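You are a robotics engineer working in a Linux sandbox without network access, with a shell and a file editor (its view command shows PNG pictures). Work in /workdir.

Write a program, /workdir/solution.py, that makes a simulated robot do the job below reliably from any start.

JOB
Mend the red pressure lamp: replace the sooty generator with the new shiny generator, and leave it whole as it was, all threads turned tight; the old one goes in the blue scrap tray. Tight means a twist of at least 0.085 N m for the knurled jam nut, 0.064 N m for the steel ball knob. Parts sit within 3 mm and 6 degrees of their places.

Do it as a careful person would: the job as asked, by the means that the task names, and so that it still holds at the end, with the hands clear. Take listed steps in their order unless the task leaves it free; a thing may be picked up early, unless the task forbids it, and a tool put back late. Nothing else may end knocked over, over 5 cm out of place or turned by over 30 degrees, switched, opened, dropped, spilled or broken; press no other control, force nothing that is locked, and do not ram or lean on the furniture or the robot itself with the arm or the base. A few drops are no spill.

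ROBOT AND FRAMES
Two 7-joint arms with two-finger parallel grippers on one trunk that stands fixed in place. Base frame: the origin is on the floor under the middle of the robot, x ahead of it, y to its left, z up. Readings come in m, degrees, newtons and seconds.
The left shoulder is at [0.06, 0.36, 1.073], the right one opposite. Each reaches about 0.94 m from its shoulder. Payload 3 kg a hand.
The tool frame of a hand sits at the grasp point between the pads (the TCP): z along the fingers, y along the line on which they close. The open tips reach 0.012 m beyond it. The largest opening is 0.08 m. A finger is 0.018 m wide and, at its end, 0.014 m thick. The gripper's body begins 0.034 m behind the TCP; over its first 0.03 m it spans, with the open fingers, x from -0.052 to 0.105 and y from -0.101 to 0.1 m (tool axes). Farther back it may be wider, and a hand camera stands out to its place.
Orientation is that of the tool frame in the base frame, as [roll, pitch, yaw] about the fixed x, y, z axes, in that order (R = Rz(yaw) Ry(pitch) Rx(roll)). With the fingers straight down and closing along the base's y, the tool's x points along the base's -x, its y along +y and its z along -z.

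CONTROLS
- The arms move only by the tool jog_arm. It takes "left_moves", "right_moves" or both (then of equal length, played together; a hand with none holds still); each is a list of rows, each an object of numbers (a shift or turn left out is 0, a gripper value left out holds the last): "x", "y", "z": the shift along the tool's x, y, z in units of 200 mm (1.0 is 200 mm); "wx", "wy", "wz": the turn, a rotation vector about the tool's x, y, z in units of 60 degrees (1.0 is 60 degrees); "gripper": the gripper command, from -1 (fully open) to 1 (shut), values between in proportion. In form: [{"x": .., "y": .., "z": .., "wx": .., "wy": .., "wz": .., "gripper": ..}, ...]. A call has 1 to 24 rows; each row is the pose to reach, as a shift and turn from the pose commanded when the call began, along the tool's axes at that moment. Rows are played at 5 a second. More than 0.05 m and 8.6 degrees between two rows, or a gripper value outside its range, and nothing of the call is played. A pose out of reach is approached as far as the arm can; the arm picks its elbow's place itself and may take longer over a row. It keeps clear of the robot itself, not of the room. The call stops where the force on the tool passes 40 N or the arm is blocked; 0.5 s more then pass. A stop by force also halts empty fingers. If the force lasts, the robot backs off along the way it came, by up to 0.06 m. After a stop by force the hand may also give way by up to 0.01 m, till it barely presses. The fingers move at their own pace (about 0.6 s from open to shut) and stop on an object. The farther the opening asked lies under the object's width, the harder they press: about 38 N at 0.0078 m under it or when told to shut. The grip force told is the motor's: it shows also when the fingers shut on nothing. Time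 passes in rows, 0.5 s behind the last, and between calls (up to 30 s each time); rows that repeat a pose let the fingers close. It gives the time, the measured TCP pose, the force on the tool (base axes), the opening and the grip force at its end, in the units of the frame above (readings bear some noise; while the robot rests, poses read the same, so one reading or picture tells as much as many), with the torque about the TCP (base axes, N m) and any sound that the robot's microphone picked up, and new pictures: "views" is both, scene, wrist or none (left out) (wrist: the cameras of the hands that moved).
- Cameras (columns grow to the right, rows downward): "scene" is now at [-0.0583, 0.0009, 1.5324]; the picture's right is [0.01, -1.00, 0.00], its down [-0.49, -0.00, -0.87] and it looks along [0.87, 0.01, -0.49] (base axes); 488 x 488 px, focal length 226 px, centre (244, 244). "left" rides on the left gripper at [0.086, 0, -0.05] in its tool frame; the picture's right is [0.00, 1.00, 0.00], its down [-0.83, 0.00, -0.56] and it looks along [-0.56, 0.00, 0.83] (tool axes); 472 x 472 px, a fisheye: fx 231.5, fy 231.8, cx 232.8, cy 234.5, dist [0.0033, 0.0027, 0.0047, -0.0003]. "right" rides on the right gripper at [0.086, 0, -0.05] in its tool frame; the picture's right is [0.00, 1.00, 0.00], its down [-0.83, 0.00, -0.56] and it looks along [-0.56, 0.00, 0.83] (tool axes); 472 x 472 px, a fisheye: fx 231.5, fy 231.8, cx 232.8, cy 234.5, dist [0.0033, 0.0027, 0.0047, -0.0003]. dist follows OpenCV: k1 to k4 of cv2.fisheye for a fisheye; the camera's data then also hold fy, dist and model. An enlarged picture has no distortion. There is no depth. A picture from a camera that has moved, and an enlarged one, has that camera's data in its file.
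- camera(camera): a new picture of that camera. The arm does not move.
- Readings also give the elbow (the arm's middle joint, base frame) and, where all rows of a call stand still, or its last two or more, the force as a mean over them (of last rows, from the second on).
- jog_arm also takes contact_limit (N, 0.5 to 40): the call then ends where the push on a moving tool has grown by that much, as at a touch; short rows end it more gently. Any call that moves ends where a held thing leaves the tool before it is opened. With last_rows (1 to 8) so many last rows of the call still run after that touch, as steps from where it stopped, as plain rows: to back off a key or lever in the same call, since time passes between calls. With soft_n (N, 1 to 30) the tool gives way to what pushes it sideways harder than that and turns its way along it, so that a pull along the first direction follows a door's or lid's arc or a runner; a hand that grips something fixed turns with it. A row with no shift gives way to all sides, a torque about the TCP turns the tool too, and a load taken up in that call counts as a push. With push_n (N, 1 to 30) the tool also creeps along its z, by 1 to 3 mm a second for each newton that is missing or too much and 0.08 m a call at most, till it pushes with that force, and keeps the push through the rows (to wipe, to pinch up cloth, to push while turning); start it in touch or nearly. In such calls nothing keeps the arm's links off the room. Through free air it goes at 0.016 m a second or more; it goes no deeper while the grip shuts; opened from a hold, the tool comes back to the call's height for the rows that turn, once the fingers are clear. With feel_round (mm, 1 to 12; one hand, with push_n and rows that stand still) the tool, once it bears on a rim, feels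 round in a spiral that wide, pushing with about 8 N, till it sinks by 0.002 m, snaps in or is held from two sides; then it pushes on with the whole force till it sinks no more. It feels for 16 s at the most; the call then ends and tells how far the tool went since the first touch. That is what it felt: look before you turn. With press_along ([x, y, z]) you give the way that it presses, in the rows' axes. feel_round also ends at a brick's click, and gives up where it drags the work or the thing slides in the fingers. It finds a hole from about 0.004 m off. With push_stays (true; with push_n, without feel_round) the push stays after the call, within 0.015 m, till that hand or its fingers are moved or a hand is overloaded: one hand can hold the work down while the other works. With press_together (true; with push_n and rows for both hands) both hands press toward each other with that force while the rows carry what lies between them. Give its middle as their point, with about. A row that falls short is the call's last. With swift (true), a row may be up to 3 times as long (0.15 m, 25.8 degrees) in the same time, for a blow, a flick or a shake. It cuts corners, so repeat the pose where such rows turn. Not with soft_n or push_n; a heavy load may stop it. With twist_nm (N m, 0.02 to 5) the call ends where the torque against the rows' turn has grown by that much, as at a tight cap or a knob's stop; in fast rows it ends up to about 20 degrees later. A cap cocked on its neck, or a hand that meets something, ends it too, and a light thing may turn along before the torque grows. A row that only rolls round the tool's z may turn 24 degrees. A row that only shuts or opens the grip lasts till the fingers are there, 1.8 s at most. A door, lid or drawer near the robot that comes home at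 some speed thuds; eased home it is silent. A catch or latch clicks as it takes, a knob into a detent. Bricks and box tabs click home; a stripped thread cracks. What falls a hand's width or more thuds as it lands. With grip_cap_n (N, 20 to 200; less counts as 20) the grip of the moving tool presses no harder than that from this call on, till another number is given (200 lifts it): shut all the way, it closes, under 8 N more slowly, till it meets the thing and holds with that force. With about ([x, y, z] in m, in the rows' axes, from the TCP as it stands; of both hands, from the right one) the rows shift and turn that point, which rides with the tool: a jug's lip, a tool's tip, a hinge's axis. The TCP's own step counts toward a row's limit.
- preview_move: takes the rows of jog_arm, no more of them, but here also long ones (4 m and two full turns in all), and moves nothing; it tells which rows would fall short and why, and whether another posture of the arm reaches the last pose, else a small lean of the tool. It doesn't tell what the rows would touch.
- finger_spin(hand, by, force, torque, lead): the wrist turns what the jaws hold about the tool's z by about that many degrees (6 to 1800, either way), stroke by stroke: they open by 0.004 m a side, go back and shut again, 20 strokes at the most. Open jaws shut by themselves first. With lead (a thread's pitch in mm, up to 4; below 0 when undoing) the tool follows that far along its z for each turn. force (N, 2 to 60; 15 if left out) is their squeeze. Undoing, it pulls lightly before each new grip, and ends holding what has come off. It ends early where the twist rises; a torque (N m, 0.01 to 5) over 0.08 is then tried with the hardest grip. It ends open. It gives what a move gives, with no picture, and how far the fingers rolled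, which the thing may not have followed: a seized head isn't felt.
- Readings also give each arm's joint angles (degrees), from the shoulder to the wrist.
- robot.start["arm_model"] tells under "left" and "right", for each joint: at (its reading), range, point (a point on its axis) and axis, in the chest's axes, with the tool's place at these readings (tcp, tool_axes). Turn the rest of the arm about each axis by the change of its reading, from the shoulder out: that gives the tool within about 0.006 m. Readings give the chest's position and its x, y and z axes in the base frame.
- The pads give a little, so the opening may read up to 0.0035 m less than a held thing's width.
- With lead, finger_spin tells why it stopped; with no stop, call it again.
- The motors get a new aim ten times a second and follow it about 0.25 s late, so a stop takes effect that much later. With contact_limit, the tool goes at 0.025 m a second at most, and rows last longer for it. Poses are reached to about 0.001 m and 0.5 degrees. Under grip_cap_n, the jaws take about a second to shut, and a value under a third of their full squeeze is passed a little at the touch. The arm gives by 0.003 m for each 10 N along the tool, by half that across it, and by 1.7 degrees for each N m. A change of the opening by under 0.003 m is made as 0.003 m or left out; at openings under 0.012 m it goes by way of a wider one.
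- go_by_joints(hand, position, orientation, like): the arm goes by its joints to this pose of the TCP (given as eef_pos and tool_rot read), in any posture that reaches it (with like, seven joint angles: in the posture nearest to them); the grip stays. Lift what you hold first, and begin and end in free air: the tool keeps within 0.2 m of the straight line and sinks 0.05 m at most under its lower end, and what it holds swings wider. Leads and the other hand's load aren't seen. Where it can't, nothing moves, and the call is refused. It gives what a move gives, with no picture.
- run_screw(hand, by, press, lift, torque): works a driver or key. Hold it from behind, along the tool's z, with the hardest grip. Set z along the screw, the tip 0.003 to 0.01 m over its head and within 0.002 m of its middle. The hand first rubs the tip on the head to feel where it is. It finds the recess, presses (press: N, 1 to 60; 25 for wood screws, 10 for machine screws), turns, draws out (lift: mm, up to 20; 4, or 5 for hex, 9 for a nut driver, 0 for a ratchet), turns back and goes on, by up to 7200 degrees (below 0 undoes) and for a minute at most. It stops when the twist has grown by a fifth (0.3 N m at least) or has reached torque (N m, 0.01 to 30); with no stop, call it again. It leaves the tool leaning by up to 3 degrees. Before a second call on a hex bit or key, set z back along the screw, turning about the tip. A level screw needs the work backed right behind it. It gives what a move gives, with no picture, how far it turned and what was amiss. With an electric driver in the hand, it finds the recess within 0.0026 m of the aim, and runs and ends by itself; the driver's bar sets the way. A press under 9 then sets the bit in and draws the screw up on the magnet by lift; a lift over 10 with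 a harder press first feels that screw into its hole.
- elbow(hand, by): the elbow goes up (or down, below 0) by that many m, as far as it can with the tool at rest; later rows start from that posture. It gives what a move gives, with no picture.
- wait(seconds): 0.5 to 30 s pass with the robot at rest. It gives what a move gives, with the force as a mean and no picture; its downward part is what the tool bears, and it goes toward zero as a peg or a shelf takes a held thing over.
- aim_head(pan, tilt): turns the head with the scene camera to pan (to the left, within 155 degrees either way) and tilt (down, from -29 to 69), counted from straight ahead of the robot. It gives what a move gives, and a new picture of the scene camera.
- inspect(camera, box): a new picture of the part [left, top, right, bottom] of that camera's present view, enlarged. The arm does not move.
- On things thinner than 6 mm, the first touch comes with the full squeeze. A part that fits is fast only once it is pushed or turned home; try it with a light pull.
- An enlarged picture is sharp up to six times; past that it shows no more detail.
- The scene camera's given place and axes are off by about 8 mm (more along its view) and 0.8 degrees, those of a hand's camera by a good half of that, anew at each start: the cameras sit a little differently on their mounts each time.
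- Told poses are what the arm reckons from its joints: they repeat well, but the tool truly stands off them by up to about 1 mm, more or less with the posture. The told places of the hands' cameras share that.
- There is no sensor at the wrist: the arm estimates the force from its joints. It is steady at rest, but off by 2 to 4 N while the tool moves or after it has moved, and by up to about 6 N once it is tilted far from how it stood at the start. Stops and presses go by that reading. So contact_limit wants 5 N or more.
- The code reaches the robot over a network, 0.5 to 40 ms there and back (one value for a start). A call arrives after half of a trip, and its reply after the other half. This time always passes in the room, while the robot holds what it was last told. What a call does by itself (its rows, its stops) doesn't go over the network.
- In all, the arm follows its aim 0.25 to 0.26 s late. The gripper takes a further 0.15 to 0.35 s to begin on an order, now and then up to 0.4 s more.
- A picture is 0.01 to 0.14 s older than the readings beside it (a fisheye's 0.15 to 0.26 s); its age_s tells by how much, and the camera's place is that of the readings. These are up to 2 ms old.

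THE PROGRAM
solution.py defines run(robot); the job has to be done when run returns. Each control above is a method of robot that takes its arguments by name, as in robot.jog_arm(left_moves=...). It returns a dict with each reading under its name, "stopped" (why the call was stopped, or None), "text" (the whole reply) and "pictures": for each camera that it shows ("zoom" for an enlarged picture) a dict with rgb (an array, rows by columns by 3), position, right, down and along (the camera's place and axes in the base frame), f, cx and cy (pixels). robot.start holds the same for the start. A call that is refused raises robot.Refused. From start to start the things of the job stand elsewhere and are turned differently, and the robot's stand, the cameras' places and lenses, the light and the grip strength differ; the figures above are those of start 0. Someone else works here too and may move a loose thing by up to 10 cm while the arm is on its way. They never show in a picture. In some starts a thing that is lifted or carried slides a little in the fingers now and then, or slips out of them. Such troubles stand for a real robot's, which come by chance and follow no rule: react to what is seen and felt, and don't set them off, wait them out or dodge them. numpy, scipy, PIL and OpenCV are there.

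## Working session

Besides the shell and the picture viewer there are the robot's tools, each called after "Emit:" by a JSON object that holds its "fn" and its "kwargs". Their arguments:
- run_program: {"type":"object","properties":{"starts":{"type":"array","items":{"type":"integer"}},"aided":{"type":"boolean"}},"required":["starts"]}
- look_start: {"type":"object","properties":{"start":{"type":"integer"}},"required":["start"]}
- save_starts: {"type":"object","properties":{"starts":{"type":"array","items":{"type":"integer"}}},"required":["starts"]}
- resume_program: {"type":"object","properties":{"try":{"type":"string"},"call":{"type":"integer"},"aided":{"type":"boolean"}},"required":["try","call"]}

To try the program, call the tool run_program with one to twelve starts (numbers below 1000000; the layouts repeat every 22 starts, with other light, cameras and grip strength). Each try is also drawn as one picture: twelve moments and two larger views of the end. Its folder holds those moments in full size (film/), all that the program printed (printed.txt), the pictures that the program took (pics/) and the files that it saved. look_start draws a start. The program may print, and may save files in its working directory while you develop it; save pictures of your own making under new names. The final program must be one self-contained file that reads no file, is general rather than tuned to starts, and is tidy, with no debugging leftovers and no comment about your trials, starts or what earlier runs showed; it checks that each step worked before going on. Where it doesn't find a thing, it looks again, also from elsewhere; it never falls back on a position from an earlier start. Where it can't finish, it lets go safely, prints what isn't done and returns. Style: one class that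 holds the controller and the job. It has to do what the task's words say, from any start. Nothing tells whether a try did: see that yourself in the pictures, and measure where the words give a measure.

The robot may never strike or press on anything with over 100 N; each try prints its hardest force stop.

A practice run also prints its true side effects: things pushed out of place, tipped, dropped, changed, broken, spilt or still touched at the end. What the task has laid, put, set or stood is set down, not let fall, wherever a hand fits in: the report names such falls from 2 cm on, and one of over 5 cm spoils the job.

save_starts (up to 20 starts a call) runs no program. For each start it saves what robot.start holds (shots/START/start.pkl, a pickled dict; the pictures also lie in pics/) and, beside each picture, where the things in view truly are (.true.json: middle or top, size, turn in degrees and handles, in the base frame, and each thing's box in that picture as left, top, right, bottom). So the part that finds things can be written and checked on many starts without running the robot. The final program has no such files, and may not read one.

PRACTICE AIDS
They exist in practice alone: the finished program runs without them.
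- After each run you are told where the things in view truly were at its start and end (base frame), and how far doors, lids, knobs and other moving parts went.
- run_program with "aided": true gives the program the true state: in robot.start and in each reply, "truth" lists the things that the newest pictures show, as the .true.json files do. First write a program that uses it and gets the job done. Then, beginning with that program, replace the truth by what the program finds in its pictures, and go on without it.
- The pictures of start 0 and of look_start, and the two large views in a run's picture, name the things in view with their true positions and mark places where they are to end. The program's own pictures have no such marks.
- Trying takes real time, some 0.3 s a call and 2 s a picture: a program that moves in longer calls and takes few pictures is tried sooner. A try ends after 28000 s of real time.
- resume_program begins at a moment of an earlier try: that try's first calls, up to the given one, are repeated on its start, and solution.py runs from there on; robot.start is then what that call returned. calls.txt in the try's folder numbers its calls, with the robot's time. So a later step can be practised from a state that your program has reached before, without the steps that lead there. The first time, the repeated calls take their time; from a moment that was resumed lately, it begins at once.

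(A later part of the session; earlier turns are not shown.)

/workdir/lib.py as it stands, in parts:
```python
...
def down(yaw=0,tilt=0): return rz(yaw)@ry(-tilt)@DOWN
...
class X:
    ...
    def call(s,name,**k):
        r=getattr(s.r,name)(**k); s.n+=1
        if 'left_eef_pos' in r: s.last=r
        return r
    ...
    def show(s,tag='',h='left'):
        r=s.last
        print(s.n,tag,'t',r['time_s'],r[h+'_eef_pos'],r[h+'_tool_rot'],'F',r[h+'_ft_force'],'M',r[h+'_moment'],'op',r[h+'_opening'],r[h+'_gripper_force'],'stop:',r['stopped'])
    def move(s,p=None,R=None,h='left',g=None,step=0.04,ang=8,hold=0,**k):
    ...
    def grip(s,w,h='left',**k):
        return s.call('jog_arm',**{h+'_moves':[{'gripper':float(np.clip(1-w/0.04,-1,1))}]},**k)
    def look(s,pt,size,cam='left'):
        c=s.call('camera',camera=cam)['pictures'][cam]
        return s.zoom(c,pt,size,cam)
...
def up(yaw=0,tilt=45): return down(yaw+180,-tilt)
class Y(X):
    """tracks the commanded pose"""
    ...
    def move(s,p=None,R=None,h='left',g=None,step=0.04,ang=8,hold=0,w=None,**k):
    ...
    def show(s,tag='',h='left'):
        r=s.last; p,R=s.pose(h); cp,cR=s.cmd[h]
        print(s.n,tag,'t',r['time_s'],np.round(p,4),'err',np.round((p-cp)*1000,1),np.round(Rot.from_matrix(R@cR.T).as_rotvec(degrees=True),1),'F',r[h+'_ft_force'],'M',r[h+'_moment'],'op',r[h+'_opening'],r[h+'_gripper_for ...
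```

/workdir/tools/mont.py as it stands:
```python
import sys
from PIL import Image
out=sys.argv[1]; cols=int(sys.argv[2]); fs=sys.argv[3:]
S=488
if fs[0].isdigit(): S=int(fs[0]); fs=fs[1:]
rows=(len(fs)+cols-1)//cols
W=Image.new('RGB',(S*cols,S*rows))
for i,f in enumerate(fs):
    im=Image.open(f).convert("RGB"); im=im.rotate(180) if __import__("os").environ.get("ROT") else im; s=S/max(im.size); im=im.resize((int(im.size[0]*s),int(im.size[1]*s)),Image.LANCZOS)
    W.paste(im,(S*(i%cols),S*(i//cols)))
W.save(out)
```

View /tmp/a.png

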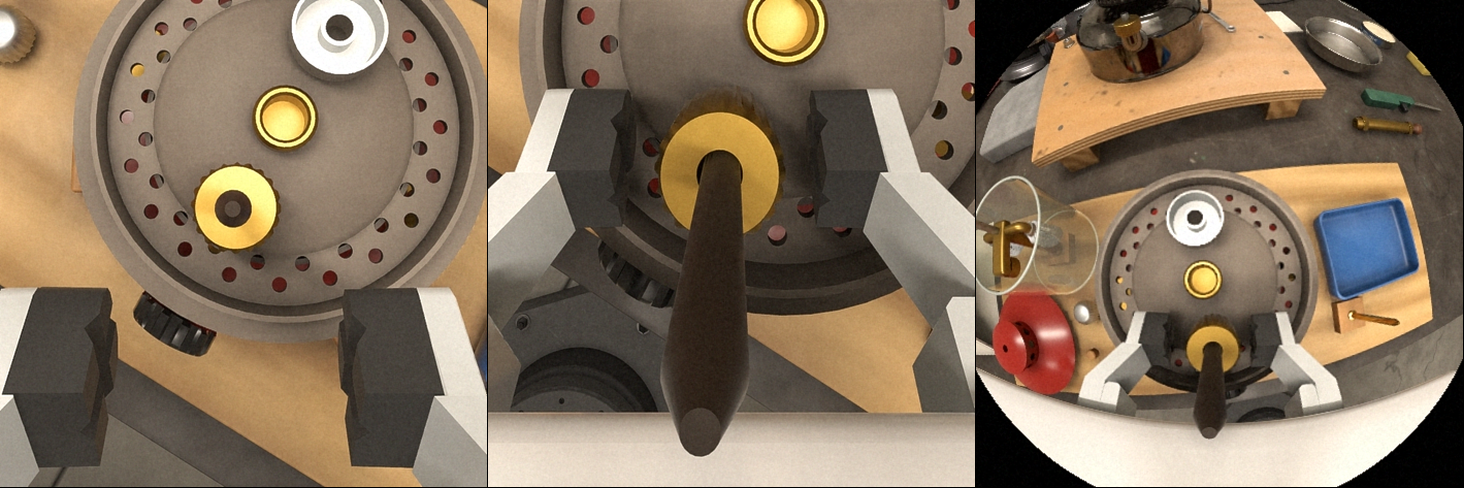

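```bash
cd /workdir; cat > solution.py <<'EOF'
import sys; sys.path.insert(0,'/workdir')
from lib import *
def run(robot):
    x=Y(robot)
    L=np.array([0.7545,0.1105,0]); G=np.array([0.7278,0.1106,0])
    x.move(G+[0,0,0.970],up(-10,45)); 
    for i in range(26):
        x.grip(0,grip_cap_n=20); 
        if i<3: x.show('grip')
        x.move(R=up(65,45),ang=7); x.show('turn %d'%i)
        r=x.call('camera',camera='left')
        print('     ',[(t['name'][:8],t['centre'],t['yaw'],t.get('tilt'),t['foot_top_z']) for t in r['truth'] if t['name'] in('knurled jam nut','red lamp fount','sooty generator')])
        x.grip(0.031)
        x.move(R=up(-10,45),ang=8.5)
EOF
```

```text
(no output)
```

Emit:
{"fn": "resume_program", "kwargs": {"try": "runs/021_start2", "call": 181, "aided": true}}

```text
start 2: the program ran to its end; ended at 617 s after 131 calls; force stops 0; side effects: none; picture: runs/022_start2/film.png
truly, at the start (base frame, m): shiny generator middle [0.695, -0.025, 0.877], turned -90.0 degrees; preheater cup middle [0.728, 0.11, 0.984], turned -90.0 degrees; dusty glass globe middle [0.755, 0.11, 0.995], turned -90.0 degrees; red enamel hood middle [0.755, 0.11, 1.064], turned -90.0 degrees; knurled jam nut middle [0.728, 0.11, 0.963], turned -90.0 degrees; tarnished burner middle [0.742, 0.11, 1.024], turned -90.0 degrees; steel ball knob middle [0.755, 0.11, 1.103], turned -90.0 degrees; scrap top [0.761, -0.067, 0.836], turned 93.0 degrees
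truly, at the end (base frame, m): shiny generator middle [0.695, -0.025, 0.877], turned -90.0 degrees; preheater cup middle [0.782, 0.112, 0.954], turned -88.0 degrees; dusty glass globe middle [0.81, 0.271, 0.882], turned -10.0 degrees; red enamel hood middle [0.709, 0.33, 0.858], turned -114.0 degrees; knurled jam nut middle [0.727, 0.111, 0.968], turned 56.0 degrees; tarnished burner middle [0.797, 0.269, 0.914], turned -89.0 degrees; steel ball knob middle [0.74, 0.241, 0.843], turned -13.0 degrees; sooty generator middle [0.728, 0.111, 0.989], turned -87.0 degrees; scrap top [0.761, -0.067, 0.836], turned 93.0 degrees; red lamp fount middle [0.754, 0.113, 0.896], turned -87.0 degrees; repair board middle [0.755, 0.11, 0.833], turned -90.0 degrees; blue scrap tray middle [0.761, -0.067, 0.843], turned 93.0 degrees; filler cap middle [0.963, 0.147, 0.968], turned -90.0 degrees; pressure lantern middle [1.04, 0.15, 1.052], turned -90.0 degrees; looped generator tube middle [1.03, 0.146, 1.069], turned -90.0 degrees; fuel valve wheel middle [1.054, 0.074, 0.989], turned to 0.0 degrees (shut 0.0, open 180.0)
truly, parts that move: fuel valve wheel turns from 0 (shut) to 180 (open) degrees: 0 at the start, 0 to 0 on the way, 0 at the end
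] [-0.2  0.1  0.3] F [2.0, -1.0, 0.4] M [0.13, 0.15, 0.4] op 0.0203 18.9 q [26, 39, 6, 82, -51, 75, -62]  []
      [('knurled ', [0.727, 0.111, 0.968], -37.0, 0, [0.953, 0.983]), ('sooty ge', [0.727, 0.111, 0.989], -87.0, 0, [0.948, 1.03]), ('red lamp', [0.753, 0.112, 0.896], -87.0, 0, [0.834, 0.958])]
103 turn 20 t 575.8 [0.7275 0.1112 0.9703] err [-0.3  0.6  0.3] [-0.1  0.5  0.2] F [-0.4, 0.3, 1.4] M [0.03, 0.22, 0.19] op 0.02 18.9 q [26, 39, 6, 81, -50, 75, -63]  []
      [('knurled ', [0.727, 0.111, 0.968], 37.0, 1, [0.953, 0.983]), ('sooty ge', [0.727, 0.111, 0.989], -87.0, 0, [0.948, 1.03]), ('red lamp', [0.753, 0.112, 0.896], -87.0, 0, [0.834, 0.958])]
108 turn 21 t 583.3 [0.7275 0.1116 0.9698] err [-0.3  1.  -0.2] [0.1 0.1 0.4] F [0.2, 0.9, -0.4] M [0.09, -0.03, 0.02] op 0.0208 17.9 q [27, 39, 6, 81, -50, 75, -63]  []
      [('knurled ', [0.727, 0.111, 0.968], 115.0, 0, [0.953, 0.983]), ('sooty ge', [0.727, 0.111, 0.989], -87.0, 0, [0.948, 1.03]), ('red lamp', [0.753, 0.112, 0.896], -87.0, 0, [0.834, 0.958])]
113 turn 22 t 591.0 [0.7277 0.1113 0.9698] err [-0.1  0.7 -0.2] [-0.1 -0.1  0.3] F [-0.1, -1.4, 1.6] M [-0.13, 0.06, 0.16] op 0.0205 18.2 q [27, 39, 5, 82, -50, 74, -63]  []
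      [('knurled ', [0.727, 0.111, 0.968], -170.0, 0, [0.953, 0.983]), ('sooty ge', [0.727, 0.111, 0.989], -87.0, 0, [0.948, 1.03]), ('red lamp', [0.753, 0.112, 0.896], -87.0, 0, [0.834, 0.958])]
118 turn 23 t 598.8 [0.7279 0.1111 0.9699] err [ 0.1  0.5 -0.1] [-0.1  0.3  0.2] F [1.3, -1.4, 0.0] M [0.06, 0.02, 0.34] op 0.0205 19.4 q [27, 39, 5, 81, -50, 74, -63]  []
      [('knurled ', [0.728, 0.111, 0.968], -95.0, 0, [0.953, 0.983]), ('sooty ge', [0.727, 0.111, 0.989], -87.0, 0, [0.948, 1.03]), ('red lamp', [0.753, 0.112, 0.896], -87.0, 0, [0.834, 0.958])]
123 turn 24 t 606.3 [0.7277 0.1113 0.97  ] err [-0.1  0.7  0. ] [-0.3  0.3  0.3] F [-0.2, -0.7, 0.5] M [-0.01, -0.12, 0.19] op 0.0205 18.3 q [26, 39, 6, 81, -51, 75, -63]  []
      [('knurled ', [0.728, 0.112, 0.968], -20.0, 0, [0.953, 0.983]), ('sooty ge', [0.728, 0.111, 0.989], -87.0, 0, [0.948, 1.03]), ('red lamp', [0.754, 0.112, 0.896], -87.0, 0, [0.834, 0.958])]
128 turn 25 t 613.7 [0.7278 0.111  0.9702] err [0.  0.4 0.2] [0.1 0.  0.5] F [1.4, -1.6, 1.0] M [0.26, 0.03, 0.33] op 0.0205 18.5 q [26, 39, 6, 81, -51, 75, -62]  []
      [('knurled ', [0.728, 0.111, 0.968], 56.0, 0, [0.953, 0.983]), ('sooty ge', [0.728, 0.111, 0.989], -87.0, 0, [0.948, 1.03]), ('red lamp', [0.754, 0.113, 0.896], -87.0, 0, [0.834, 0.958])]
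```

```bash
cd /workdir; cat runs/022_start2/printed.txt | cut -c1-230
```

```text
2 grip t 417.8 [0.7274 0.1112 0.97  ] err [-0.4  0.6  0. ] [ 0.1 -0.   0.2] F [-1.7, 1.5, 0.7] M [0.33, -0.04, 0.15] op 0.0205 19.5 q [5, 27, 11, 107, -84, 7, -96]  []
3 turn 0 t 420.4 [0.7273 0.1119 0.9703] err [-0.5  1.3  0.3] [-0.2  0.   0.5] F [0.1, -0.1, 2.1] M [0.07, 0.04, 0.23] op 0.0203 19.2 q [22, 40, 12, 81, -54, 77, -61]  []
      [('knurled ', [0.727, 0.112, 0.963], -14.0, 0, [0.948, 0.978]), ('sooty ge', [0.728, 0.112, 0.989], -88.0, 0, [0.948, 1.03]), ('red lamp', [0.754, 0.113, 0.896], -88.0, 0, [0.834, 0.958])]
7 grip t 426.1 [0.7275 0.1117 0.9695] err [-0.3  1.1 -0.5] [-0.1 -0.1  0.1] F [-1.1, 1.8, -0.3] M [-0.04, 0.03, -0.21] op 0.0205 19.2 q [4, 27, 12, 107, -86, 7, -95]  []
8 turn 1 t 428.8 [0.7276 0.1114 0.9699] err [-0.2  0.8 -0.1] [-0.   0.2  0.4] F [0.6, -0.7, 0.4] M [-0.01, 0.19, 0.06] op 0.0205 18.3 q [23, 40, 11, 81, -54, 76, -62]  []
      [('knurled ', [0.727, 0.111, 0.963], 61.0, 0, [0.948, 0.978]), ('sooty ge', [0.727, 0.111, 0.989], -87.0, 0, [0.948, 1.03]), ('red lamp', [0.753, 0.112, 0.896], -87.0, 0, [0.834, 0.958])]
12 grip t 434.5 [0.7281 0.1108 0.9699] err [ 0.3  0.2 -0.1] [-0.1  0.   0.2] F [0.4, -0.4, 0.1] M [0.14, -0.1, 0.05] op 0.0197 19.2 q [3, 28, 13, 107, -85, 8, -96]  []
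13 turn 2 t 437.2 [0.7271 0.1118 0.9703] err [-0.7  1.2  0.3] [0.  0.1 0.4] F [-1.0, 1.8, 3.9] M [0.03, -0.13, 0.18] op 0.0197 19.7 q [22, 39, 12, 81, -54, 77, -61]  []
      [('knurled ', [0.727, 0.111, 0.964], 136.0, 0, [0.949, 0.979]), ('sooty ge', [0.727, 0.111, 0.989], -87.0, 0, [0.948, 1.03]), ('red lamp', [0.753, 0.112, 0.896], -87.0, 0, [0.834, 0.958])]
18 turn 3 t 444.8 [0.727  0.1117 0.9703] err [-0.8  1.1  0.3] [-0.3  0.1  0.4] F [-2.5, 2.5, 2.6] M [-0.07, -0.18, 0.22] op 0.0203 17.3 q [22, 39, 11, 81, -54, 76, -62]  []
      [('knurled ', [0.727, 0.111, 0.964], -148.0, 0, [0.949, 0.979]), ('sooty ge', [0.727, 0.111, 0.989], -87.0, 0, [0.948, 1.03]), ('red lamp', [0.753, 0.112, 0.896], -87.0, 0, [0.834, 0.958])]
23 turn 4 t 452.8 [0.727  0.1119 0.9705] err [-0.8  1.3  0.5] [-0.1  0.3  0.3] F [-1.4, -0.5, 1.9] M [0.05, -0.06, 0.21] op 0.0205 19.3 q [23, 39, 10, 81, -53, 76, -62]  []
      [('knurled ', [0.727, 0.111, 0.964], -73.0, 0, [0.949, 0.979]), ('sooty ge', [0.727, 0.111, 0.989], -87.0, 0, [0.948, 1.03]), ('red lamp', [0.753, 0.112, 0.896], -87.0, 0, [0.834, 0.958])]
28 turn 5 t 460.4 [0.7269 0.1115 0.9703] err [-0.9  0.9  0.3] [0.  0.3 0.4] F [-1.1, 3.3, 3.0] M [-0.35, 0.03, 0.1] op 0.0197 18.0 q [24, 39, 9, 81, -52, 76, -62]  []
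      [('knurled ', [0.727, 0.111, 0.964], -5.0, 0, [0.949, 0.979]), ('sooty ge', [0.727, 0.111, 0.989], -87.0, 0, [0.948, 1.03]), ('red lamp', [0.753, 0.112, 0.896], -87.0, 0, [0.834, 0.958])]
33 turn 6 t 468.1 [0.7267 0.1115 0.9707] err [-1.1  0.9  0.7] [0.  0.1 0.5] F [1.0, 0.2, 3.0] M [0.11, 0.17, 0.33] op 0.0208 18.3 q [25, 39, 8, 81, -52, 76, -62]  []
      [('knurled ', [0.726, 0.111, 0.965], 70.0, 0, [0.95, 0.98]), ('sooty ge', [0.727, 0.111, 0.989], -87.0, 0, [0.948, 1.03]), ('red lamp', [0.753, 0.112, 0.896], -87.0, 0, [0.834, 0.958])]
38 turn 7 t 476.1 [0.7271 0.1117 0.9698] err [-0.7  1.1 -0.2] [-0.1  0.3  0.5] F [-1.7, 3.1, 0.6] M [0.04, -0.01, -0.01] op 0.0203 18.1 q [25, 39, 8, 81, -52, 75, -62]  []
      [('knurled ', [0.727, 0.111, 0.965], 143.0, 0, [0.95, 0.98]), ('sooty ge', [0.727, 0.111, 0.989], -87.0, 0, [0.948, 1.03]), ('red lamp', [0.753, 0.112, 0.896], -87.0, 0, [0.834, 0.958])]
43 turn 8 t 483.9 [0.7274 0.1117 0.97  ] err [-0.4  1.1  0. ] [-0.2  0.3  0.4] F [-2.9, 0.6, 0.7] M [0.26, -0.13, 0.1] op 0.02 19.2 q [26, 39, 7, 81, -51, 75, -63]  []
      [('knurled ', [0.727, 0.111, 0.965], -142.0, 0, [0.95, 0.98]), ('sooty ge', [0.727, 0.111, 0.989], -87.0, 0, [0.948, 1.03]), ('red lamp', [0.753, 0.112, 0.896], -87.0, 0, [0.834, 0.958])]
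48 turn 9 t 491.3 [0.7268 0.1112 0.9702] err [-1.   0.6  0.2] [-0.1  0.3  0.2] F [-2.6, 1.1, 1.9] M [0.02, -0.07, 0.31] op 0.0208 18.0 q [26, 39, 6, 81, -51, 75, -63]  []
      [('knurled ', [0.727, 0.111, 0.965], -68.0, 0, [0.95, 0.98]), ('sooty ge', [0.727, 0.111, 0.989], -87.0, 0, [0.948, 1.03]), ('red lamp', [0.753, 0.112, 0.896], -87.0, 0, [0.834, 0.958])]
53 turn 10 t 498.9 [0.7271 0.1118 0.9702] err [-0.7  1.2  0.2] [0.  0.3 0.5] F [-3.3, 1.0, 1.1] M [0.05, -0.04, 0.16] op 0.0203 18.1 q [25, 39, 8, 81, -52, 76, -62]  []
      [('knurled ', [0.727, 0.111, 0.966], 6.0, 0, [0.951, 0.981]), ('sooty ge', [0.727, 0.111, 0.989], -87.0, 0, [0.948, 1.03]), ('red lamp', [0.753, 0.112, 0.896], -87.0, 0, [0.834, 0.958])]
58 turn 11 t 506.8 [0.7271 0.1119 0.9705] err [-0.7  1.3  0.5] [-0.2  0.3  0.3] F [-0.7, 0.9, 1.6] M [0.0, -0.05, 0.33] op 0.0203 18.6 q [26, 39, 7, 81, -51, 75, -62]  []
      [('knurled ', [0.727, 0.111, 0.966], 81.0, 0, [0.951, 0.981]), ('sooty ge', [0.727, 0.111, 0.989], -87.0, 0, [0.948, 1.03]), ('red lamp', [0.753, 0.112, 0.896], -87.0, 0, [0.834, 0.958])]
63 turn 12 t 514.3 [0.7269 0.1115 0.9699] err [-0.9  0.9 -0.1] [-0.2  0.3  0.3] F [-2.8, -1.6, 1.7] M [0.12, 0.06, 0.22] op 0.0208 19.7 q [26, 39, 6, 81, -51, 75, -63]  []
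      [('knurled ', [0.727, 0.111, 0.966], 156.0, 0, [0.951, 0.981]), ('sooty ge', [0.727, 0.111, 0.989], -87.0, 0, [0.948, 1.03]), ('red lamp', [0.753, 0.112, 0.896], -87.0, 0, [0.834, 0.958])]
68 turn 13 t 522.1 [0.7272 0.112  0.9704] err [-0.6  1.4  0.4] [-0.1  0.1  0.5] F [1.4, 1.6, 3.1] M [0.02, 0.08, 0.35] op 0.0205 17.7 q [26, 39, 6, 82, -51, 75, -63]  []
      [('knurled ', [0.727, 0.111, 0.966], -128.0, 0, [0.951, 0.981]), ('sooty ge', [0.727, 0.111, 0.989], -87.0, 0, [0.948, 1.03]), ('red lamp', [0.753, 0.112, 0.896], -87.0, 0, [0.834, 0.958])]
73 turn 14 t 529.9 [0.727  0.1119 0.97  ] err [-0.8  1.3  0. ] [-0.4  0.2  0.3] F [-0.6, 1.6, 1.0] M [0.06, 0.13, 0.32] op 0.02 19.2 q [27, 39, 5, 82, -50, 74, -63]  []
      [('knurled ', [0.726, 0.111, 0.967], -52.0, 0, [0.952, 0.982]), ('sooty ge', [0.727, 0.111, 0.989], -87.0, 0, [0.948, 1.03]), ('red lamp', [0.753, 0.112, 0.896], -87.0, 0, [0.834, 0.958])]
78 turn 15 t 537.6 [0.7272 0.1119 0.9701] err [-0.6  1.3  0.1] [-0.1  0.   0.4] F [2.2, 0.0, -0.1] M [-0.12, 0.16, 0.26] op 0.0208 17.4 q [26, 39, 7, 82, -51, 75, -62]  []
      [('knurled ', [0.727, 0.111, 0.967], 24.0, 0, [0.952, 0.982]), ('sooty ge', [0.727, 0.111, 0.989], -87.0, 0, [0.948, 1.03]), ('red lamp', [0.753, 0.112, 0.896], -87.0, 0, [0.834, 0.958])]
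83 turn 16 t 545.4 [0.7274 0.1114 0.9703] err [-0.4  0.8  0.3] [-0.   0.2  0.4] F [-1.4, 0.0, 0.7] M [0.03, -0.29, 0.25] op 0.0203 17.6 q [26, 39, 6, 81, -51, 75, -63]  []
      [('knurled ', [0.727, 0.111, 0.967], 99.0, 0, [0.952, 0.982]), ('sooty ge', [0.727, 0.111, 0.989], -87.0, 0, [0.948, 1.03]), ('red lamp', [0.753, 0.112, 0.896], -87.0, 0, [0.834, 0.958])]
88 turn 17 t 552.9 [0.7271 0.1118 0.9699] err [-0.7  1.2 -0.1] [-0.2  0.1  0.4] F [-1.7, -0.2, -1.0] M [0.39, -0.06, 0.4] op 0.0197 19.4 q [26, 39, 6, 82, -50, 74, -63]  []
      [('knurled ', [0.727, 0.111, 0.967], 174.0, 0, [0.952, 0.982]), ('sooty ge', [0.727, 0.112, 0.989], -87.0, 0, [0.948, 1.03]), ('red lamp', [0.753, 0.113, 0.896], -87.0, 0, [0.834, 0.958])]
93 turn 18 t 560.3 [0.727  0.1113 0.9705] err [-0.8  0.7  0.5] [-0.2  0.1  0.6] F [-1.0, -0.5, 1.2] M [0.1, -0.1, 0.08] op 0.0205 17.8 q [27, 39, 5, 81, -50, 75, -63]  []
      [('knurled ', [0.727, 0.111, 0.968], -111.0, 0, [0.953, 0.983]), ('sooty ge', [0.727, 0.111, 0.989], -87.0, 0, [0.948, 1.03]), ('red lamp', [0.753, 0.112, 0.896], -87.0, 0, [0.834, 0.958])]
98 turn 19 t 568.3 [0.7275 0.1115 0.9702] err [-0.3  0.9  0.2] [-0.2  0.1  0.3] F [2.0, -1.0, 0.4] M [0.13, 0.15, 0.4] op 0.0203 18.9 q [26, 39, 6, 82, -51, 75, -62]  []
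      [('knurled ', [0.727, 0.111, 0.968], -37.0, 0, [0.953, 0.983]), ('sooty ge', [0.727, 0.111, 0.989], -87.0, 0, [0.948, 1.03]), ('red lamp', [0.753, 0.112, 0.896], -87.0, 0, [0.834, 0.958])]
103 turn 20 t 575.8 [0.7275 0.1112 0.9703] err [-0.3  0.6  0.3] [-0.1  0.5  0.2] F [-0.4, 0.3, 1.4] M [0.03, 0.22, 0.19] op 0.02 18.9 q [26, 39, 6, 81, -50, 75, -63]  []
      [('knurled ', [0.727, 0.111, 0.968], 37.0, 1, [0.953, 0.983]), ('sooty ge', [0.727, 0.111, 0.989], -87.0, 0, [0.948, 1.03]), ('red lamp', [0.753, 0.112, 0.896], -87.0, 0, [0.834, 0.958])]
108 turn 21 t 583.3 [0.7275 0.1116 0.9698] err [-0.3  1.  -0.2] [0.1 0.1 0.4] F [0.2, 0.9, -0.4] M [0.09, -0.03, 0.02] op 0.0208 17.9 q [27, 39, 6, 81, -50, 75, -63]  []
      [('knurled ', [0.727, 0.111, 0.968], 115.0, 0, [0.953, 0.983]), ('sooty ge', [0.727, 0.111, 0.989], -87.0, 0, [0.948, 1.03]), ('red lamp', [0.753, 0.112, 0.896], -87.0, 0, [0.834, 0.958])]
113 turn 22 t 591.0 [0.7277 0.1113 0.9698] err [-0.1  0.7 -0.2] [-0.1 -0.1  0.3] F [-0.1, -1.4, 1.6] M [-0.13, 0.06, 0.16] op 0.0205 18.2 q [27, 39, 5, 82, -50, 74, -63]  []
      [('knurled ', [0.727, 0.111, 0.968], -170.0, 0, [0.953, 0.983]), ('sooty ge', [0.727, 0.111, 0.989], -87.0, 0, [0.948, 1.03]), ('red lamp', [0.753, 0.112, 0.896], -87.0, 0, [0.834, 0.958])]
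118 turn 23 t 598.8 [0.7279 0.1111 0.9699] err [ 0.1  0.5 -0.1] [-0.1  0.3  0.2] F [1.3, -1.4, 0.0] M [0.06, 0.02, 0.34] op 0.0205 19.4 q [27, 39, 5, 81, -50, 74, -63]  []
      [('knurled ', [0.728, 0.111, 0.968], -95.0, 0, [0.953, 0.983]), ('sooty ge', [0.727, 0.111, 0.989], -87.0, 0, [0.948, 1.03]), ('red lamp', [0.753, 0.112, 0.896], -87.0, 0, [0.834, 0.958])]
123 turn 24 t 606.3 [0.7277 0.1113 0.97  ] err [-0.1  0.7  0. ] [-0.3  0.3  0.3] F [-0.2, -0.7, 0.5] M [-0.01, -0.12, 0.19] op 0.0205 18.3 q [26, 39, 6, 81, -51, 75, -63]  []
      [('knurled ', [0.728, 0.112, 0.968], -20.0, 0, [0.953, 0.983]), ('sooty ge', [0.728, 0.111, 0.989], -87.0, 0, [0.948, 1.03]), ('red lamp', [0.754, 0.112, 0.896], -87.0, 0, [0.834, 0.958])]
128 turn 25 t 613.7 [0.7278 0.111  0.9702] err [0.  0.4 0.2] [0.1 0.  0.5] F [1.4, -1.6, 1.0] M [0.26, 0.03, 0.33] op 0.0205 18.5 q [26, 39, 6, 81, -51, 75, -62]  []
      [('knurled ', [0.728, 0.111, 0.968], 56.0, 0, [0.953, 0.983]), ('sooty ge', [0.728, 0.111, 0.989], -87.0, 0, [0.948, 1.03]), ('red lamp', [0.754, 0.113, 0.896], -87.0, 0, [0.834, 0.958])]
```

```bash
cd /workdir; tail -1 runs/022_start2/calls.txt; cat > solution.py <<'EOF'
import sys; sys.path.insert(0,'/workdir')
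from lib import *
def tr(x,cam='left'):
    r=x.call('camera',camera=cam)
    print('     ',[(t['name'][:8],t['centre'],t['yaw'],t.get('tilt'),t['foot_top_z']) for t in r['truth'] if t['name'] in('knurled jam nut','red lamp fount','sooty generator')])
def run(robot):
    x=Y(robot)
    L=np.array([0.7545,0.1122,0]); G=np.array([0.7277,0.1111,0])
    x.move(G+[0,0,0.977],up(20,45)); 
    x.grip(0,grip_cap_n=30); x.show()
    x.look(G+[0,0,0.98],0.05,'left')
    x.move(G+[0,0,0.985],step=0.002); x.show(); tr(x)
    x.move(G+[0,0,1.065],step=0.01); x.show(); tr(x)
    x.look(G+[0,0,1.07],0.05,'left')
    N=L+[0,0.03,0]
    x.move(N+[-0.03,0.0,1.065]); x.show()
    x.look(G+[0,0,0.955],0.04,'left')
    x.move([0.68,-0.02,1.02],down(70,55),h='right',g=-1); x.show('','right')
    x.look(G+[0,0,0.96],0.04,'right')
    x.look(N+[-0.03,0,1.055],0.06,'right')
    tr(x)
EOF
```

```text
312 617.1 s jog_arm
```

Emit:
{"fn": "resume_program", "kwargs": {"try": "runs/022_start2", "call": 312, "aided": true}}

```text
start 2: the program ran to its end; ended at 626 s after 19 calls; force stops 0; side effects: rl jam nut is still touched; picture: runs/023_start2/film.png
truly, at the start (base frame, m): shiny generator middle [0.695, -0.025, 0.877], turned -90.0 degrees; preheater cup middle [0.728, 0.11, 0.984], turned -90.0 degrees; dusty glass globe middle [0.755, 0.11, 0.995], turned -90.0 degrees; red enamel hood middle [0.755, 0.11, 1.064], turned -90.0 degrees; knurled jam nut middle [0.728, 0.11, 0.963], turned -90.0 degrees; tarnished burner middle [0.742, 0.11, 1.024], turned -90.0 degrees; steel ball knob middle [0.755, 0.11, 1.103], turned -90.0 degrees; scrap top [0.761, -0.067, 0.836], turned 93.0 degrees
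truly, at the end (base frame, m): shiny generator middle [0.695, -0.025, 0.877], turned -90.0 degrees; preheater cup middle [0.782, 0.112, 0.954], turned -88.0 degrees; dusty glass globe middle [0.81, 0.271, 0.882], turned -10.0 degrees; red enamel hood middle [0.709, 0.33, 0.858], turned -114.0 degrees; knurled jam nut middle [0.724, 0.142, 1.056], turned 56.0 degrees; tarnished burner middle [0.797, 0.269, 0.914], turned -89.0 degrees; steel ball knob middle [0.74, 0.241, 0.843], turned -13.0 degrees; sooty generator middle [0.727, 0.111, 0.989], turned -87.0 degrees; scrap top [0.761, -0.067, 0.836], turned 93.0 degrees; red lamp fount middle [0.754, 0.113, 0.896], turned -87.0 degrees; blue scrap tray middle [0.761, -0.067, 0.843], turned 93.0 degrees; repair board middle [0.755, 0.11, 0.833], turned -90.0 degrees; filler cap middle [0.963, 0.147, 0.968], turned -90.0 degrees; looped generator tube middle [1.03, 0.146, 1.069], turned -90.0 degrees; generator jam nut middle [1.042, 0.144, 1.023], turned to 0.0 degrees (shut 0.0, open 1440.0); lantern mantle middle [1.051, 0.131, 1.088], turned -90.0 degrees
truly, parts that move: fuel valve wheel turns from 0 (shut) to 180 (open) degrees: 0 at the start, 0 to 0 on the way, 0 at the end; generator jam nut turns from 0 (shut) to 1440 (open) degrees: 0 at the start, 0 to 0 on the way, 0 at the end
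2  t 620.1 [0.7285 0.1117 0.9764] err [ 0.8  0.6 -0.6] [0.3 0.3 0.3] F [0.3, 0.0, -1.1] M [0.06, -0.14, 0.25] op 0.0203 27.0 q [18, 26, 6, 106, -71, 34, -81]  []
5  t 621.6 [0.7284 0.1118 0.9844] err [ 0.7  0.7 -0.6] [0.3 0.3 0.3] F [0.6, 2.1, -2.7] M [-0.03, -0.08, 0.13] op 0.0203 27.2 q [17, 25, 6, 106, -70, 34, -82]  []
      [('knurled ', [0.727, 0.111, 0.975], 56.0, 0, [0.96, 0.99]), ('sooty ge', [0.728, 0.111, 0.989], -87.0, 0, [0.948, 1.03]), ('red lamp', [0.754, 0.113, 0.896], -87.0, 0, [0.834, 0.958])]
7  t 623.7 [0.7289 0.1112 1.0643] err [ 1.2  0.1 -0.7] [0.3 0.3 0.4] F [-1.5, 0.8, -3.2] M [0.07, -0.45, 0.21] op 0.0203 26.7 q [16, 18, 9, 104, -60, 38, -93]  []
      [('knurled ', [0.728, 0.111, 1.055], 56.0, 0, [1.04, 1.07]), ('sooty ge', [0.727, 0.111, 0.989], -87.0, 0, [0.948, 1.03]), ('red lamp', [0.754, 0.113, 0.896], -87.0, 0, [0.834, 0.958])]
11  t 624.4 [0.7253 0.1418 1.0651] err [ 0.8 -0.4  0.1] [0.3 0.3 0.2] F [0.5, -0.4, -0.9] M [0.19, -0.02, 0.18] op 0.0203 27.4 q [13, 16, 8, 108, -61, 35, -94]  []
14  t 626.2 [ 0.6798 -0.0195  1.0189] err [-0.2  0.5 -1.1] [-0.3  0.   0.1] F [-0.1, 1.8, -1.3] M [-0.09, -0.03, -0.15] op 0.0799 0.1 q [51, 24, -31, 108, 90, 45, -110]  []
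      [('knurled ', [0.724, 0.142, 1.056], 56.0, 0, [1.041, 1.071]), ('sooty ge', [0.727, 0.111, 0.989], -87.0, 0, [0.948, 1.03]), ('red lamp', [0.754, 0.113, 0.896], -87.0, 0, [0.834, 0.958])]
```

```bash
cd /workdir; P=runs/023_start2/pics; python3 tools/mont.py /tmp/a.png 3 $(ls $P/*zoom.png | tail -5) $(ls $P/*right.png | tail -1); tail -1 runs/023_start2/calls.txt
```

```text
331 626.2 s camera
```

View /tmp/a.png

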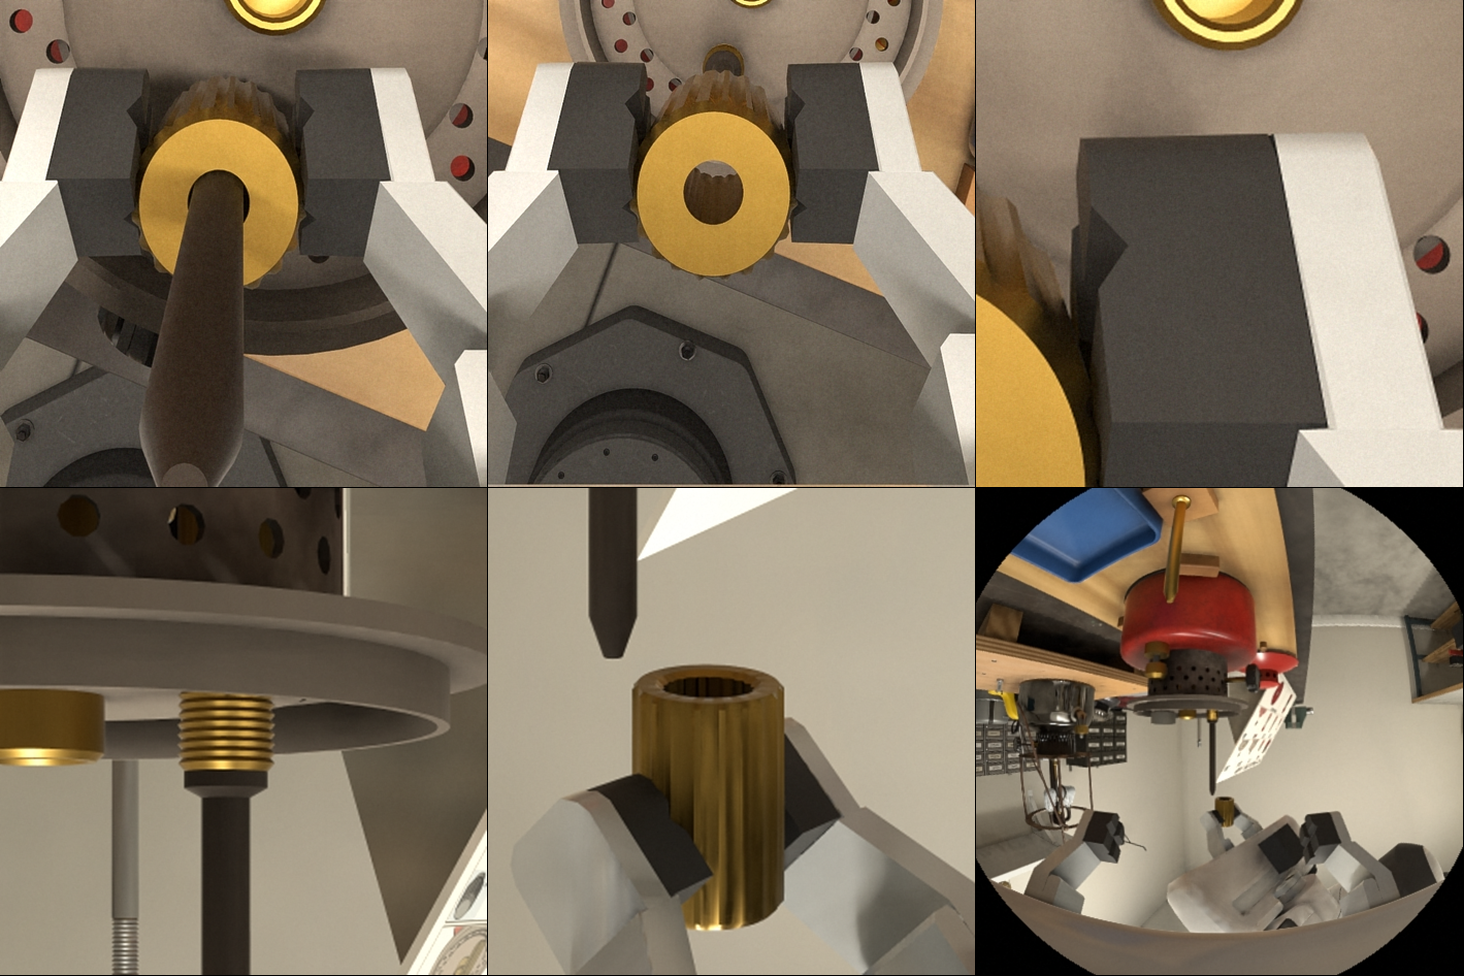

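```bash
cd /workdir; cat >> lib.py <<'EOF'
def tr(x,*names,cam='left'):
    r=x.call('camera',camera=cam)
    print('     ',[(t['name'][:12],t['centre'],t['yaw'],t.get('tilt'),t['foot_top_z']) for t in r['truth'] if 'size' in t and any(n in t['name'] for n in names) and 'looped' not in t['name']])
EOF
cat > solution.py <<'EOF'
import sys; sys.path.insert(0,'/workdir')
from lib import *
def run(robot):
    x=Y(robot)
    L=np.array([0.7545,0.1125,0]); G=np.array([0.7277,0.1111,0])
    N=L+[-0.003,0.03,0]
    x.move(N+[0,0,1.065],up(0,45)); x.show()
    x.move(N+[0,0,0.98]); x.show()
    x.move(N+[0,0,0.96],contact_limit=5,step=0.002); x.show()
    x.grip(0.03); tr(x,'nut','fount','generator')
    x.move(N+[0,0,1.06]); 
    x.move(L+[-0.08,0.10,1.12]); x.show(); tr(x,'nut','fount','generator')
    u=np.array([np.cos(np.radians(40)),np.sin(np.radians(40)),0])
    x.move(G-0.04*u+[0,0,1.01],down(40,75),h='right',w=0.03); x.show('','right')
    x.look(G+[0,0,0.99],0.1,'right')
    x.move(G+[0,0,1.0],h='right'); x.show('','right')
    x.grip(0,h='right',grip_cap_n=30); x.show('','right')
    x.look(G+[0,0,0.99],0.1,'right')
    for z in (1.002,1.004,1.006,1.010,1.02):
        x.move(G+[0,0,z],h='right',step=0.002); x.show('','right'); tr(x,'fount','generator',cam='right')
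    x.move(G-0.04*u+[0,0,1.04],h='right')
    x.look(G+[0,0,0.958],0.03,'right')
    x.look(G-0.04*u+[0,0,0.995],0.04,'right')
    x.move(G+[-0.025,0,1.07],up(0,45)); x.show()
    x.look(G+[0,0,0.958],0.03,'left')
EOF
```

```text
(no output)
```

Emit:
{"fn": "resume_program", "kwargs": {"try": "runs/023_start2", "call": 331, "aided": true}}

```text
start 2: the program ran to its end; ended at 646 s after 33 calls; force stops 1, the hardest at 61 N; side effects: rl worn is still touched; picture: runs/024_start2/film.png
truly, at the start (base frame, m): shiny generator middle [0.695, -0.025, 0.877], turned -90.0 degrees; preheater cup middle [0.728, 0.11, 0.984], turned -90.0 degrees; dusty glass globe middle [0.755, 0.11, 0.995], turned -90.0 degrees; red enamel hood middle [0.755, 0.11, 1.064], turned -90.0 degrees; knurled jam nut middle [0.728, 0.11, 0.963], turned -90.0 degrees; tarnished burner middle [0.742, 0.11, 1.024], turned -90.0 degrees; steel ball knob middle [0.755, 0.11, 1.103], turned -90.0 degrees; scrap top [0.761, -0.067, 0.836], turned 93.0 degrees
truly, at the end (base frame, m): shiny generator middle [0.695, -0.025, 0.877], turned -90.0 degrees; preheater cup middle [0.782, 0.112, 0.954], turned -88.0 degrees; dusty glass globe middle [0.81, 0.271, 0.882], turned -10.0 degrees; red enamel hood middle [0.709, 0.33, 0.858], turned -114.0 degrees; knurled jam nut middle [0.75, 0.138, 0.962], turned 35.0 degrees; tarnished burner middle [0.797, 0.269, 0.914], turned -89.0 degrees; steel ball knob middle [0.74, 0.241, 0.843], turned -13.0 degrees; sooty generator middle [0.698, 0.08, 1.023], turned -90.0 degrees; scrap top [0.761, -0.067, 0.836], turned 93.0 degrees; red lamp fount middle [0.754, 0.113, 0.896], turned -87.0 degrees; repair board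 middle [0.755, 0.11, 0.833], turned -90.0 degrees; blue scrap tray middle [0.761, -0.067, 0.843], turned 93.0 degrees; filler cap middle [0.963, 0.147, 0.968], turned -90.0 degrees; looped generator tube middle [1.03, 0.146, 1.069], turned -90.0 degrees; generator jam nut middle [1.042, 0.144, 1.023], turned to 0.0 degrees (shut 0.0, open 1440.0); lantern mantle middle [1.051, 0.131, 1.088], turned -90.0 degrees
truly, parts that move: fuel valve wheel turns from 0 (shut) to 180 (open) degrees: 0 at the start, 0 to 0 on the way, 0 at the end; generator jam nut turns from 0 (shut) to 1440 (open) degrees: 0 at the start, 0 to 0 on the way, 0 at the end; left mantle holder turns from 0 (shut) to 8 (open) degrees: 0 at the start, 0 to 0 on the way, 0 at the end
-0.2] F [-0.4, -0.7, -2.4] M [0.23, -0.26, -0.18] op 0.0305 0.1 q [61, 35, -30, 95, 162, 24, -148]  []
12  t 636.5 [0.7279 0.11   1.0001] err [ 0.2 -1.1  0.1] [ 0.1 -0.2 -0.1] F [-1.8, -0.4, -3.2] M [0.24, -0.21, -0.19] op 0.0305 0.0 q [58, 43, -28, 84, 159, 21, -143]  []
13  t 638.4 [0.7275 0.1105 1.0005] err [-0.2 -0.6  0.5] [ 0.2 -0.1 -0.1] F [-1.5, 0.6, -4.6] M [0.33, -0.37, -0.19] op 0.0046 39.0 q [58, 43, -28, 84, 159, 21, -143]  []
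16  t 639.3 [0.7279 0.1105 1.0021] err [ 0.2 -0.6  0.1] [ 0.2 -0.1 -0.1] F [-2.8, 0.0, -4.0] M [0.36, -0.36, -0.15] op 0.0046 38.3 q [58, 43, -28, 83, 159, 21, -143]  []
      [('shiny genera', [0.695, -0.025, 0.877], -90.0, 0, [0.836, 0.918]), ('sooty genera', [0.728, 0.111, 0.991], -89.0, 0, [0.95, 1.032]), ('red lamp fou', [0.754, 0.113, 0.896], -87.0, 0, [0.834, 0.958])]
18  t 640.2 [0.7278 0.1109 1.0038] err [ 0.1 -0.2 -0.2] [ 0.1 -0.1 -0.2] F [-3.2, -0.8, -3.1] M [0.33, -0.33, -0.24] op 0.0046 39.0 q [58, 43, -28, 83, 159, 21, -143]  []
      [('shiny genera', [0.695, -0.025, 0.877], -90.0, 0, [0.836, 0.918]), ('sooty genera', [0.728, 0.111, 0.993], -89.0, 0, [0.952, 1.033]), ('red lamp fou', [0.754, 0.113, 0.896], -87.0, 0, [0.834, 0.958])]
20  t 641.1 [0.7277 0.1108 1.0065] err [ 0.  -0.3  0.5] [ 0.1 -0.2 -0.2] F [-1.7, -1.2, -3.7] M [0.35, -0.41, -0.26] op 0.0046 39.2 q [58, 43, -28, 83, 159, 20, -142]  []
      [('shiny genera', [0.695, -0.025, 0.877], -90.0, 0, [0.836, 0.918]), ('sooty genera', [0.728, 0.111, 0.995], -90.0, 0, [0.954, 1.036]), ('red lamp fou', [0.754, 0.113, 0.896], -87.0, 0, [0.834, 0.958])]
22  t 642.2 [0.7282 0.1103 1.0104] err [ 0.5 -0.8  0.4] [ 0.1 -0.2 -0.2] F [0.0, 0.3, -4.4] M [0.31, -0.18, -0.14] op 0.0046 38.9 q [58, 42, -28, 83, 158, 20, -142]  []
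      [('shiny genera', [0.695, -0.025, 0.877], -90.0, 0, [0.836, 0.918]), ('sooty genera', [0.728, 0.111, 0.999], -90.0, 0, [0.958, 1.04]), ('red lamp fou', [0.754, 0.113, 0.896], -87.0, 0, [0.834, 0.958])]
24  t 643.9 [0.728  0.1102 1.0203] err [ 0.3 -0.9  0.3] [ 0.1 -0.2 -0.1] F [0.8, -0.5, -2.7] M [0.2, -0.14, 0.01] op 0.0046 38.5 q [58, 42, -28, 83, 157, 19, -141]  []
      [('shiny genera', [0.695, -0.025, 0.877], -90.0, 0, [0.836, 0.918]), ('sooty genera', [0.728, 0.111, 1.009], -90.0, 0, [0.968, 1.05]), ('red lamp fou', [0.754, 0.113, 0.896], -87.0, 0, [0.834, 0.958])]
31  t 646.0 [0.7039 0.1126 1.0785] err [1.2 1.5 8.5] [-5.2  0.5 -0.3] F [-1.9, 10.7, 13.5] M [-1.23, 0.46, -0.35] op 0.0302 0.1 q [2, 13, 18, 116, -56, 14, -110]  []
```

```bash
cd /workdir; P=runs/024_start2/pics; python3 tools/mont.py /tmp/a.png 3 $(ls $P/*zoom.png | tail -5) $(ls $P/*right.png | tail -1); tail -1 runs/024_start2/calls.txt; cut -c1-250 runs/024_start2/printed.txt | head -12
```

```text
364 646.0 s inspect
1  t 627.4 [0.7515 0.1421 1.0647] err [ 0.  -0.4 -0.3] [-0.3 -0.   0. ] F [2.2, -0.4, 0.7] M [0.1, 0.2, 0.26] op 0.0203 27.8 q [6, 19, 11, 108, -56, 16, -116]  []
2  t 628.7 [0.7509 0.1379 1.0123] err [-0.6 -4.6  0. ] [-3.2  0.8 -0.7] F [0.5, 1.9, 1.2] M [-0.03, -0.16, 0.06] op 0.0203 27.4 q [7, 24, 7, 108, -64, 10, -107] stopped in row 3 (left hand): the force on the tool passed its limit a []
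3  t 629.9 [0.7514 0.1376 1.0124] err [-0.1 -4.9  0.1] [-3.1  0.6 -0.6] F [0.2, 1.9, 1.7] M [-0.14, 0.04, 0.01] op 0.0203 26.7 q [8, 24, 7, 108, -64, 10, -106] stopped in row 3 (left hand): the force on the tool changed by as much []
      [('shiny genera', [0.695, -0.025, 0.877], -90.0, 0, [0.836, 0.918]), ('knurled jam ', [0.75, 0.138, 0.962], 35.0, 0, [0.947, 0.977]), ('sooty genera', [0.723, 0.108, 0.99], -86.0, 8, [0.948, 1.031]), ('red lamp fou', [0.754, 0.113, 0.896], -87.
7  t 634.0 [0.6762 0.2146 1.1158] err [ 1.7  2.1 -4.2] [-2.8  0.3 -0.6] F [-1.3, 0.3, 0.3] M [0.09, -0.29, 0.1] op 0.0302 0.1 q [-6, 0, 16, 129, -34, 8, -137]  []
      [('shiny genera', [0.695, -0.025, 0.877], -90.0, 0, [0.836, 0.918]), ('knurled jam ', [0.75, 0.138, 0.962], 35.0, 0, [0.947, 0.977]), ('sooty genera', [0.727, 0.111, 0.989], -86.0, 0, [0.948, 1.03]), ('red lamp fou', [0.754, 0.113, 0.896], -87.
9  t 635.6 [0.6971 0.0854 1.0103] err [0.  0.  0.3] [ 0.1 -0.2 -0.2] F [-0.4, -0.7, -2.4] M [0.23, -0.26, -0.18] op 0.0305 0.1 q [61, 35, -30, 95, 162, 24, -148]  []
12  t 636.5 [0.7279 0.11   1.0001] err [ 0.2 -1.1  0.1] [ 0.1 -0.2 -0.1] F [-1.8, -0.4, -3.2] M [0.24, -0.21, -0.19] op 0.0305 0.0 q [58, 43, -28, 84, 159, 21, -143]  []
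13  t 638.4 [0.7275 0.1105 1.0005] err [-0.2 -0.6  0.5] [ 0.2 -0.1 -0.1] F [-1.5, 0.6, -4.6] M [0.33, -0.37, -0.19] op 0.0046 39.0 q [58, 43, -28, 84, 159, 21, -143]  []
16  t 639.3 [0.7279 0.1105 1.0021] err [ 0.2 -0.6  0.1] [ 0.2 -0.1 -0.1] F [-2.8, 0.0, -4.0] M [0.36, -0.36, -0.15] op 0.0046 38.3 q [58, 43, -28, 83, 159, 21, -143]  []
      [('shiny genera', [0.695, -0.025, 0.877], -90.0, 0, [0.836, 0.918]), ('sooty genera', [0.728, 0.111, 0.991], -89.0, 0, [0.95, 1.032]), ('red lamp fou', [0.754, 0.113, 0.896], -87.0, 0, [0.834, 0.958])]
18  t 640.2 [0.7278 0.1109 1.0038] err [ 0.1 -0.2 -0.2] [ 0.1 -0.1 -0.2] F [-3.2, -0.8, -3.1] M [0.33, -0.33, -0.24] op 0.0046 39.0 q [58, 43, -28, 83, 159, 21, -143]  []
```

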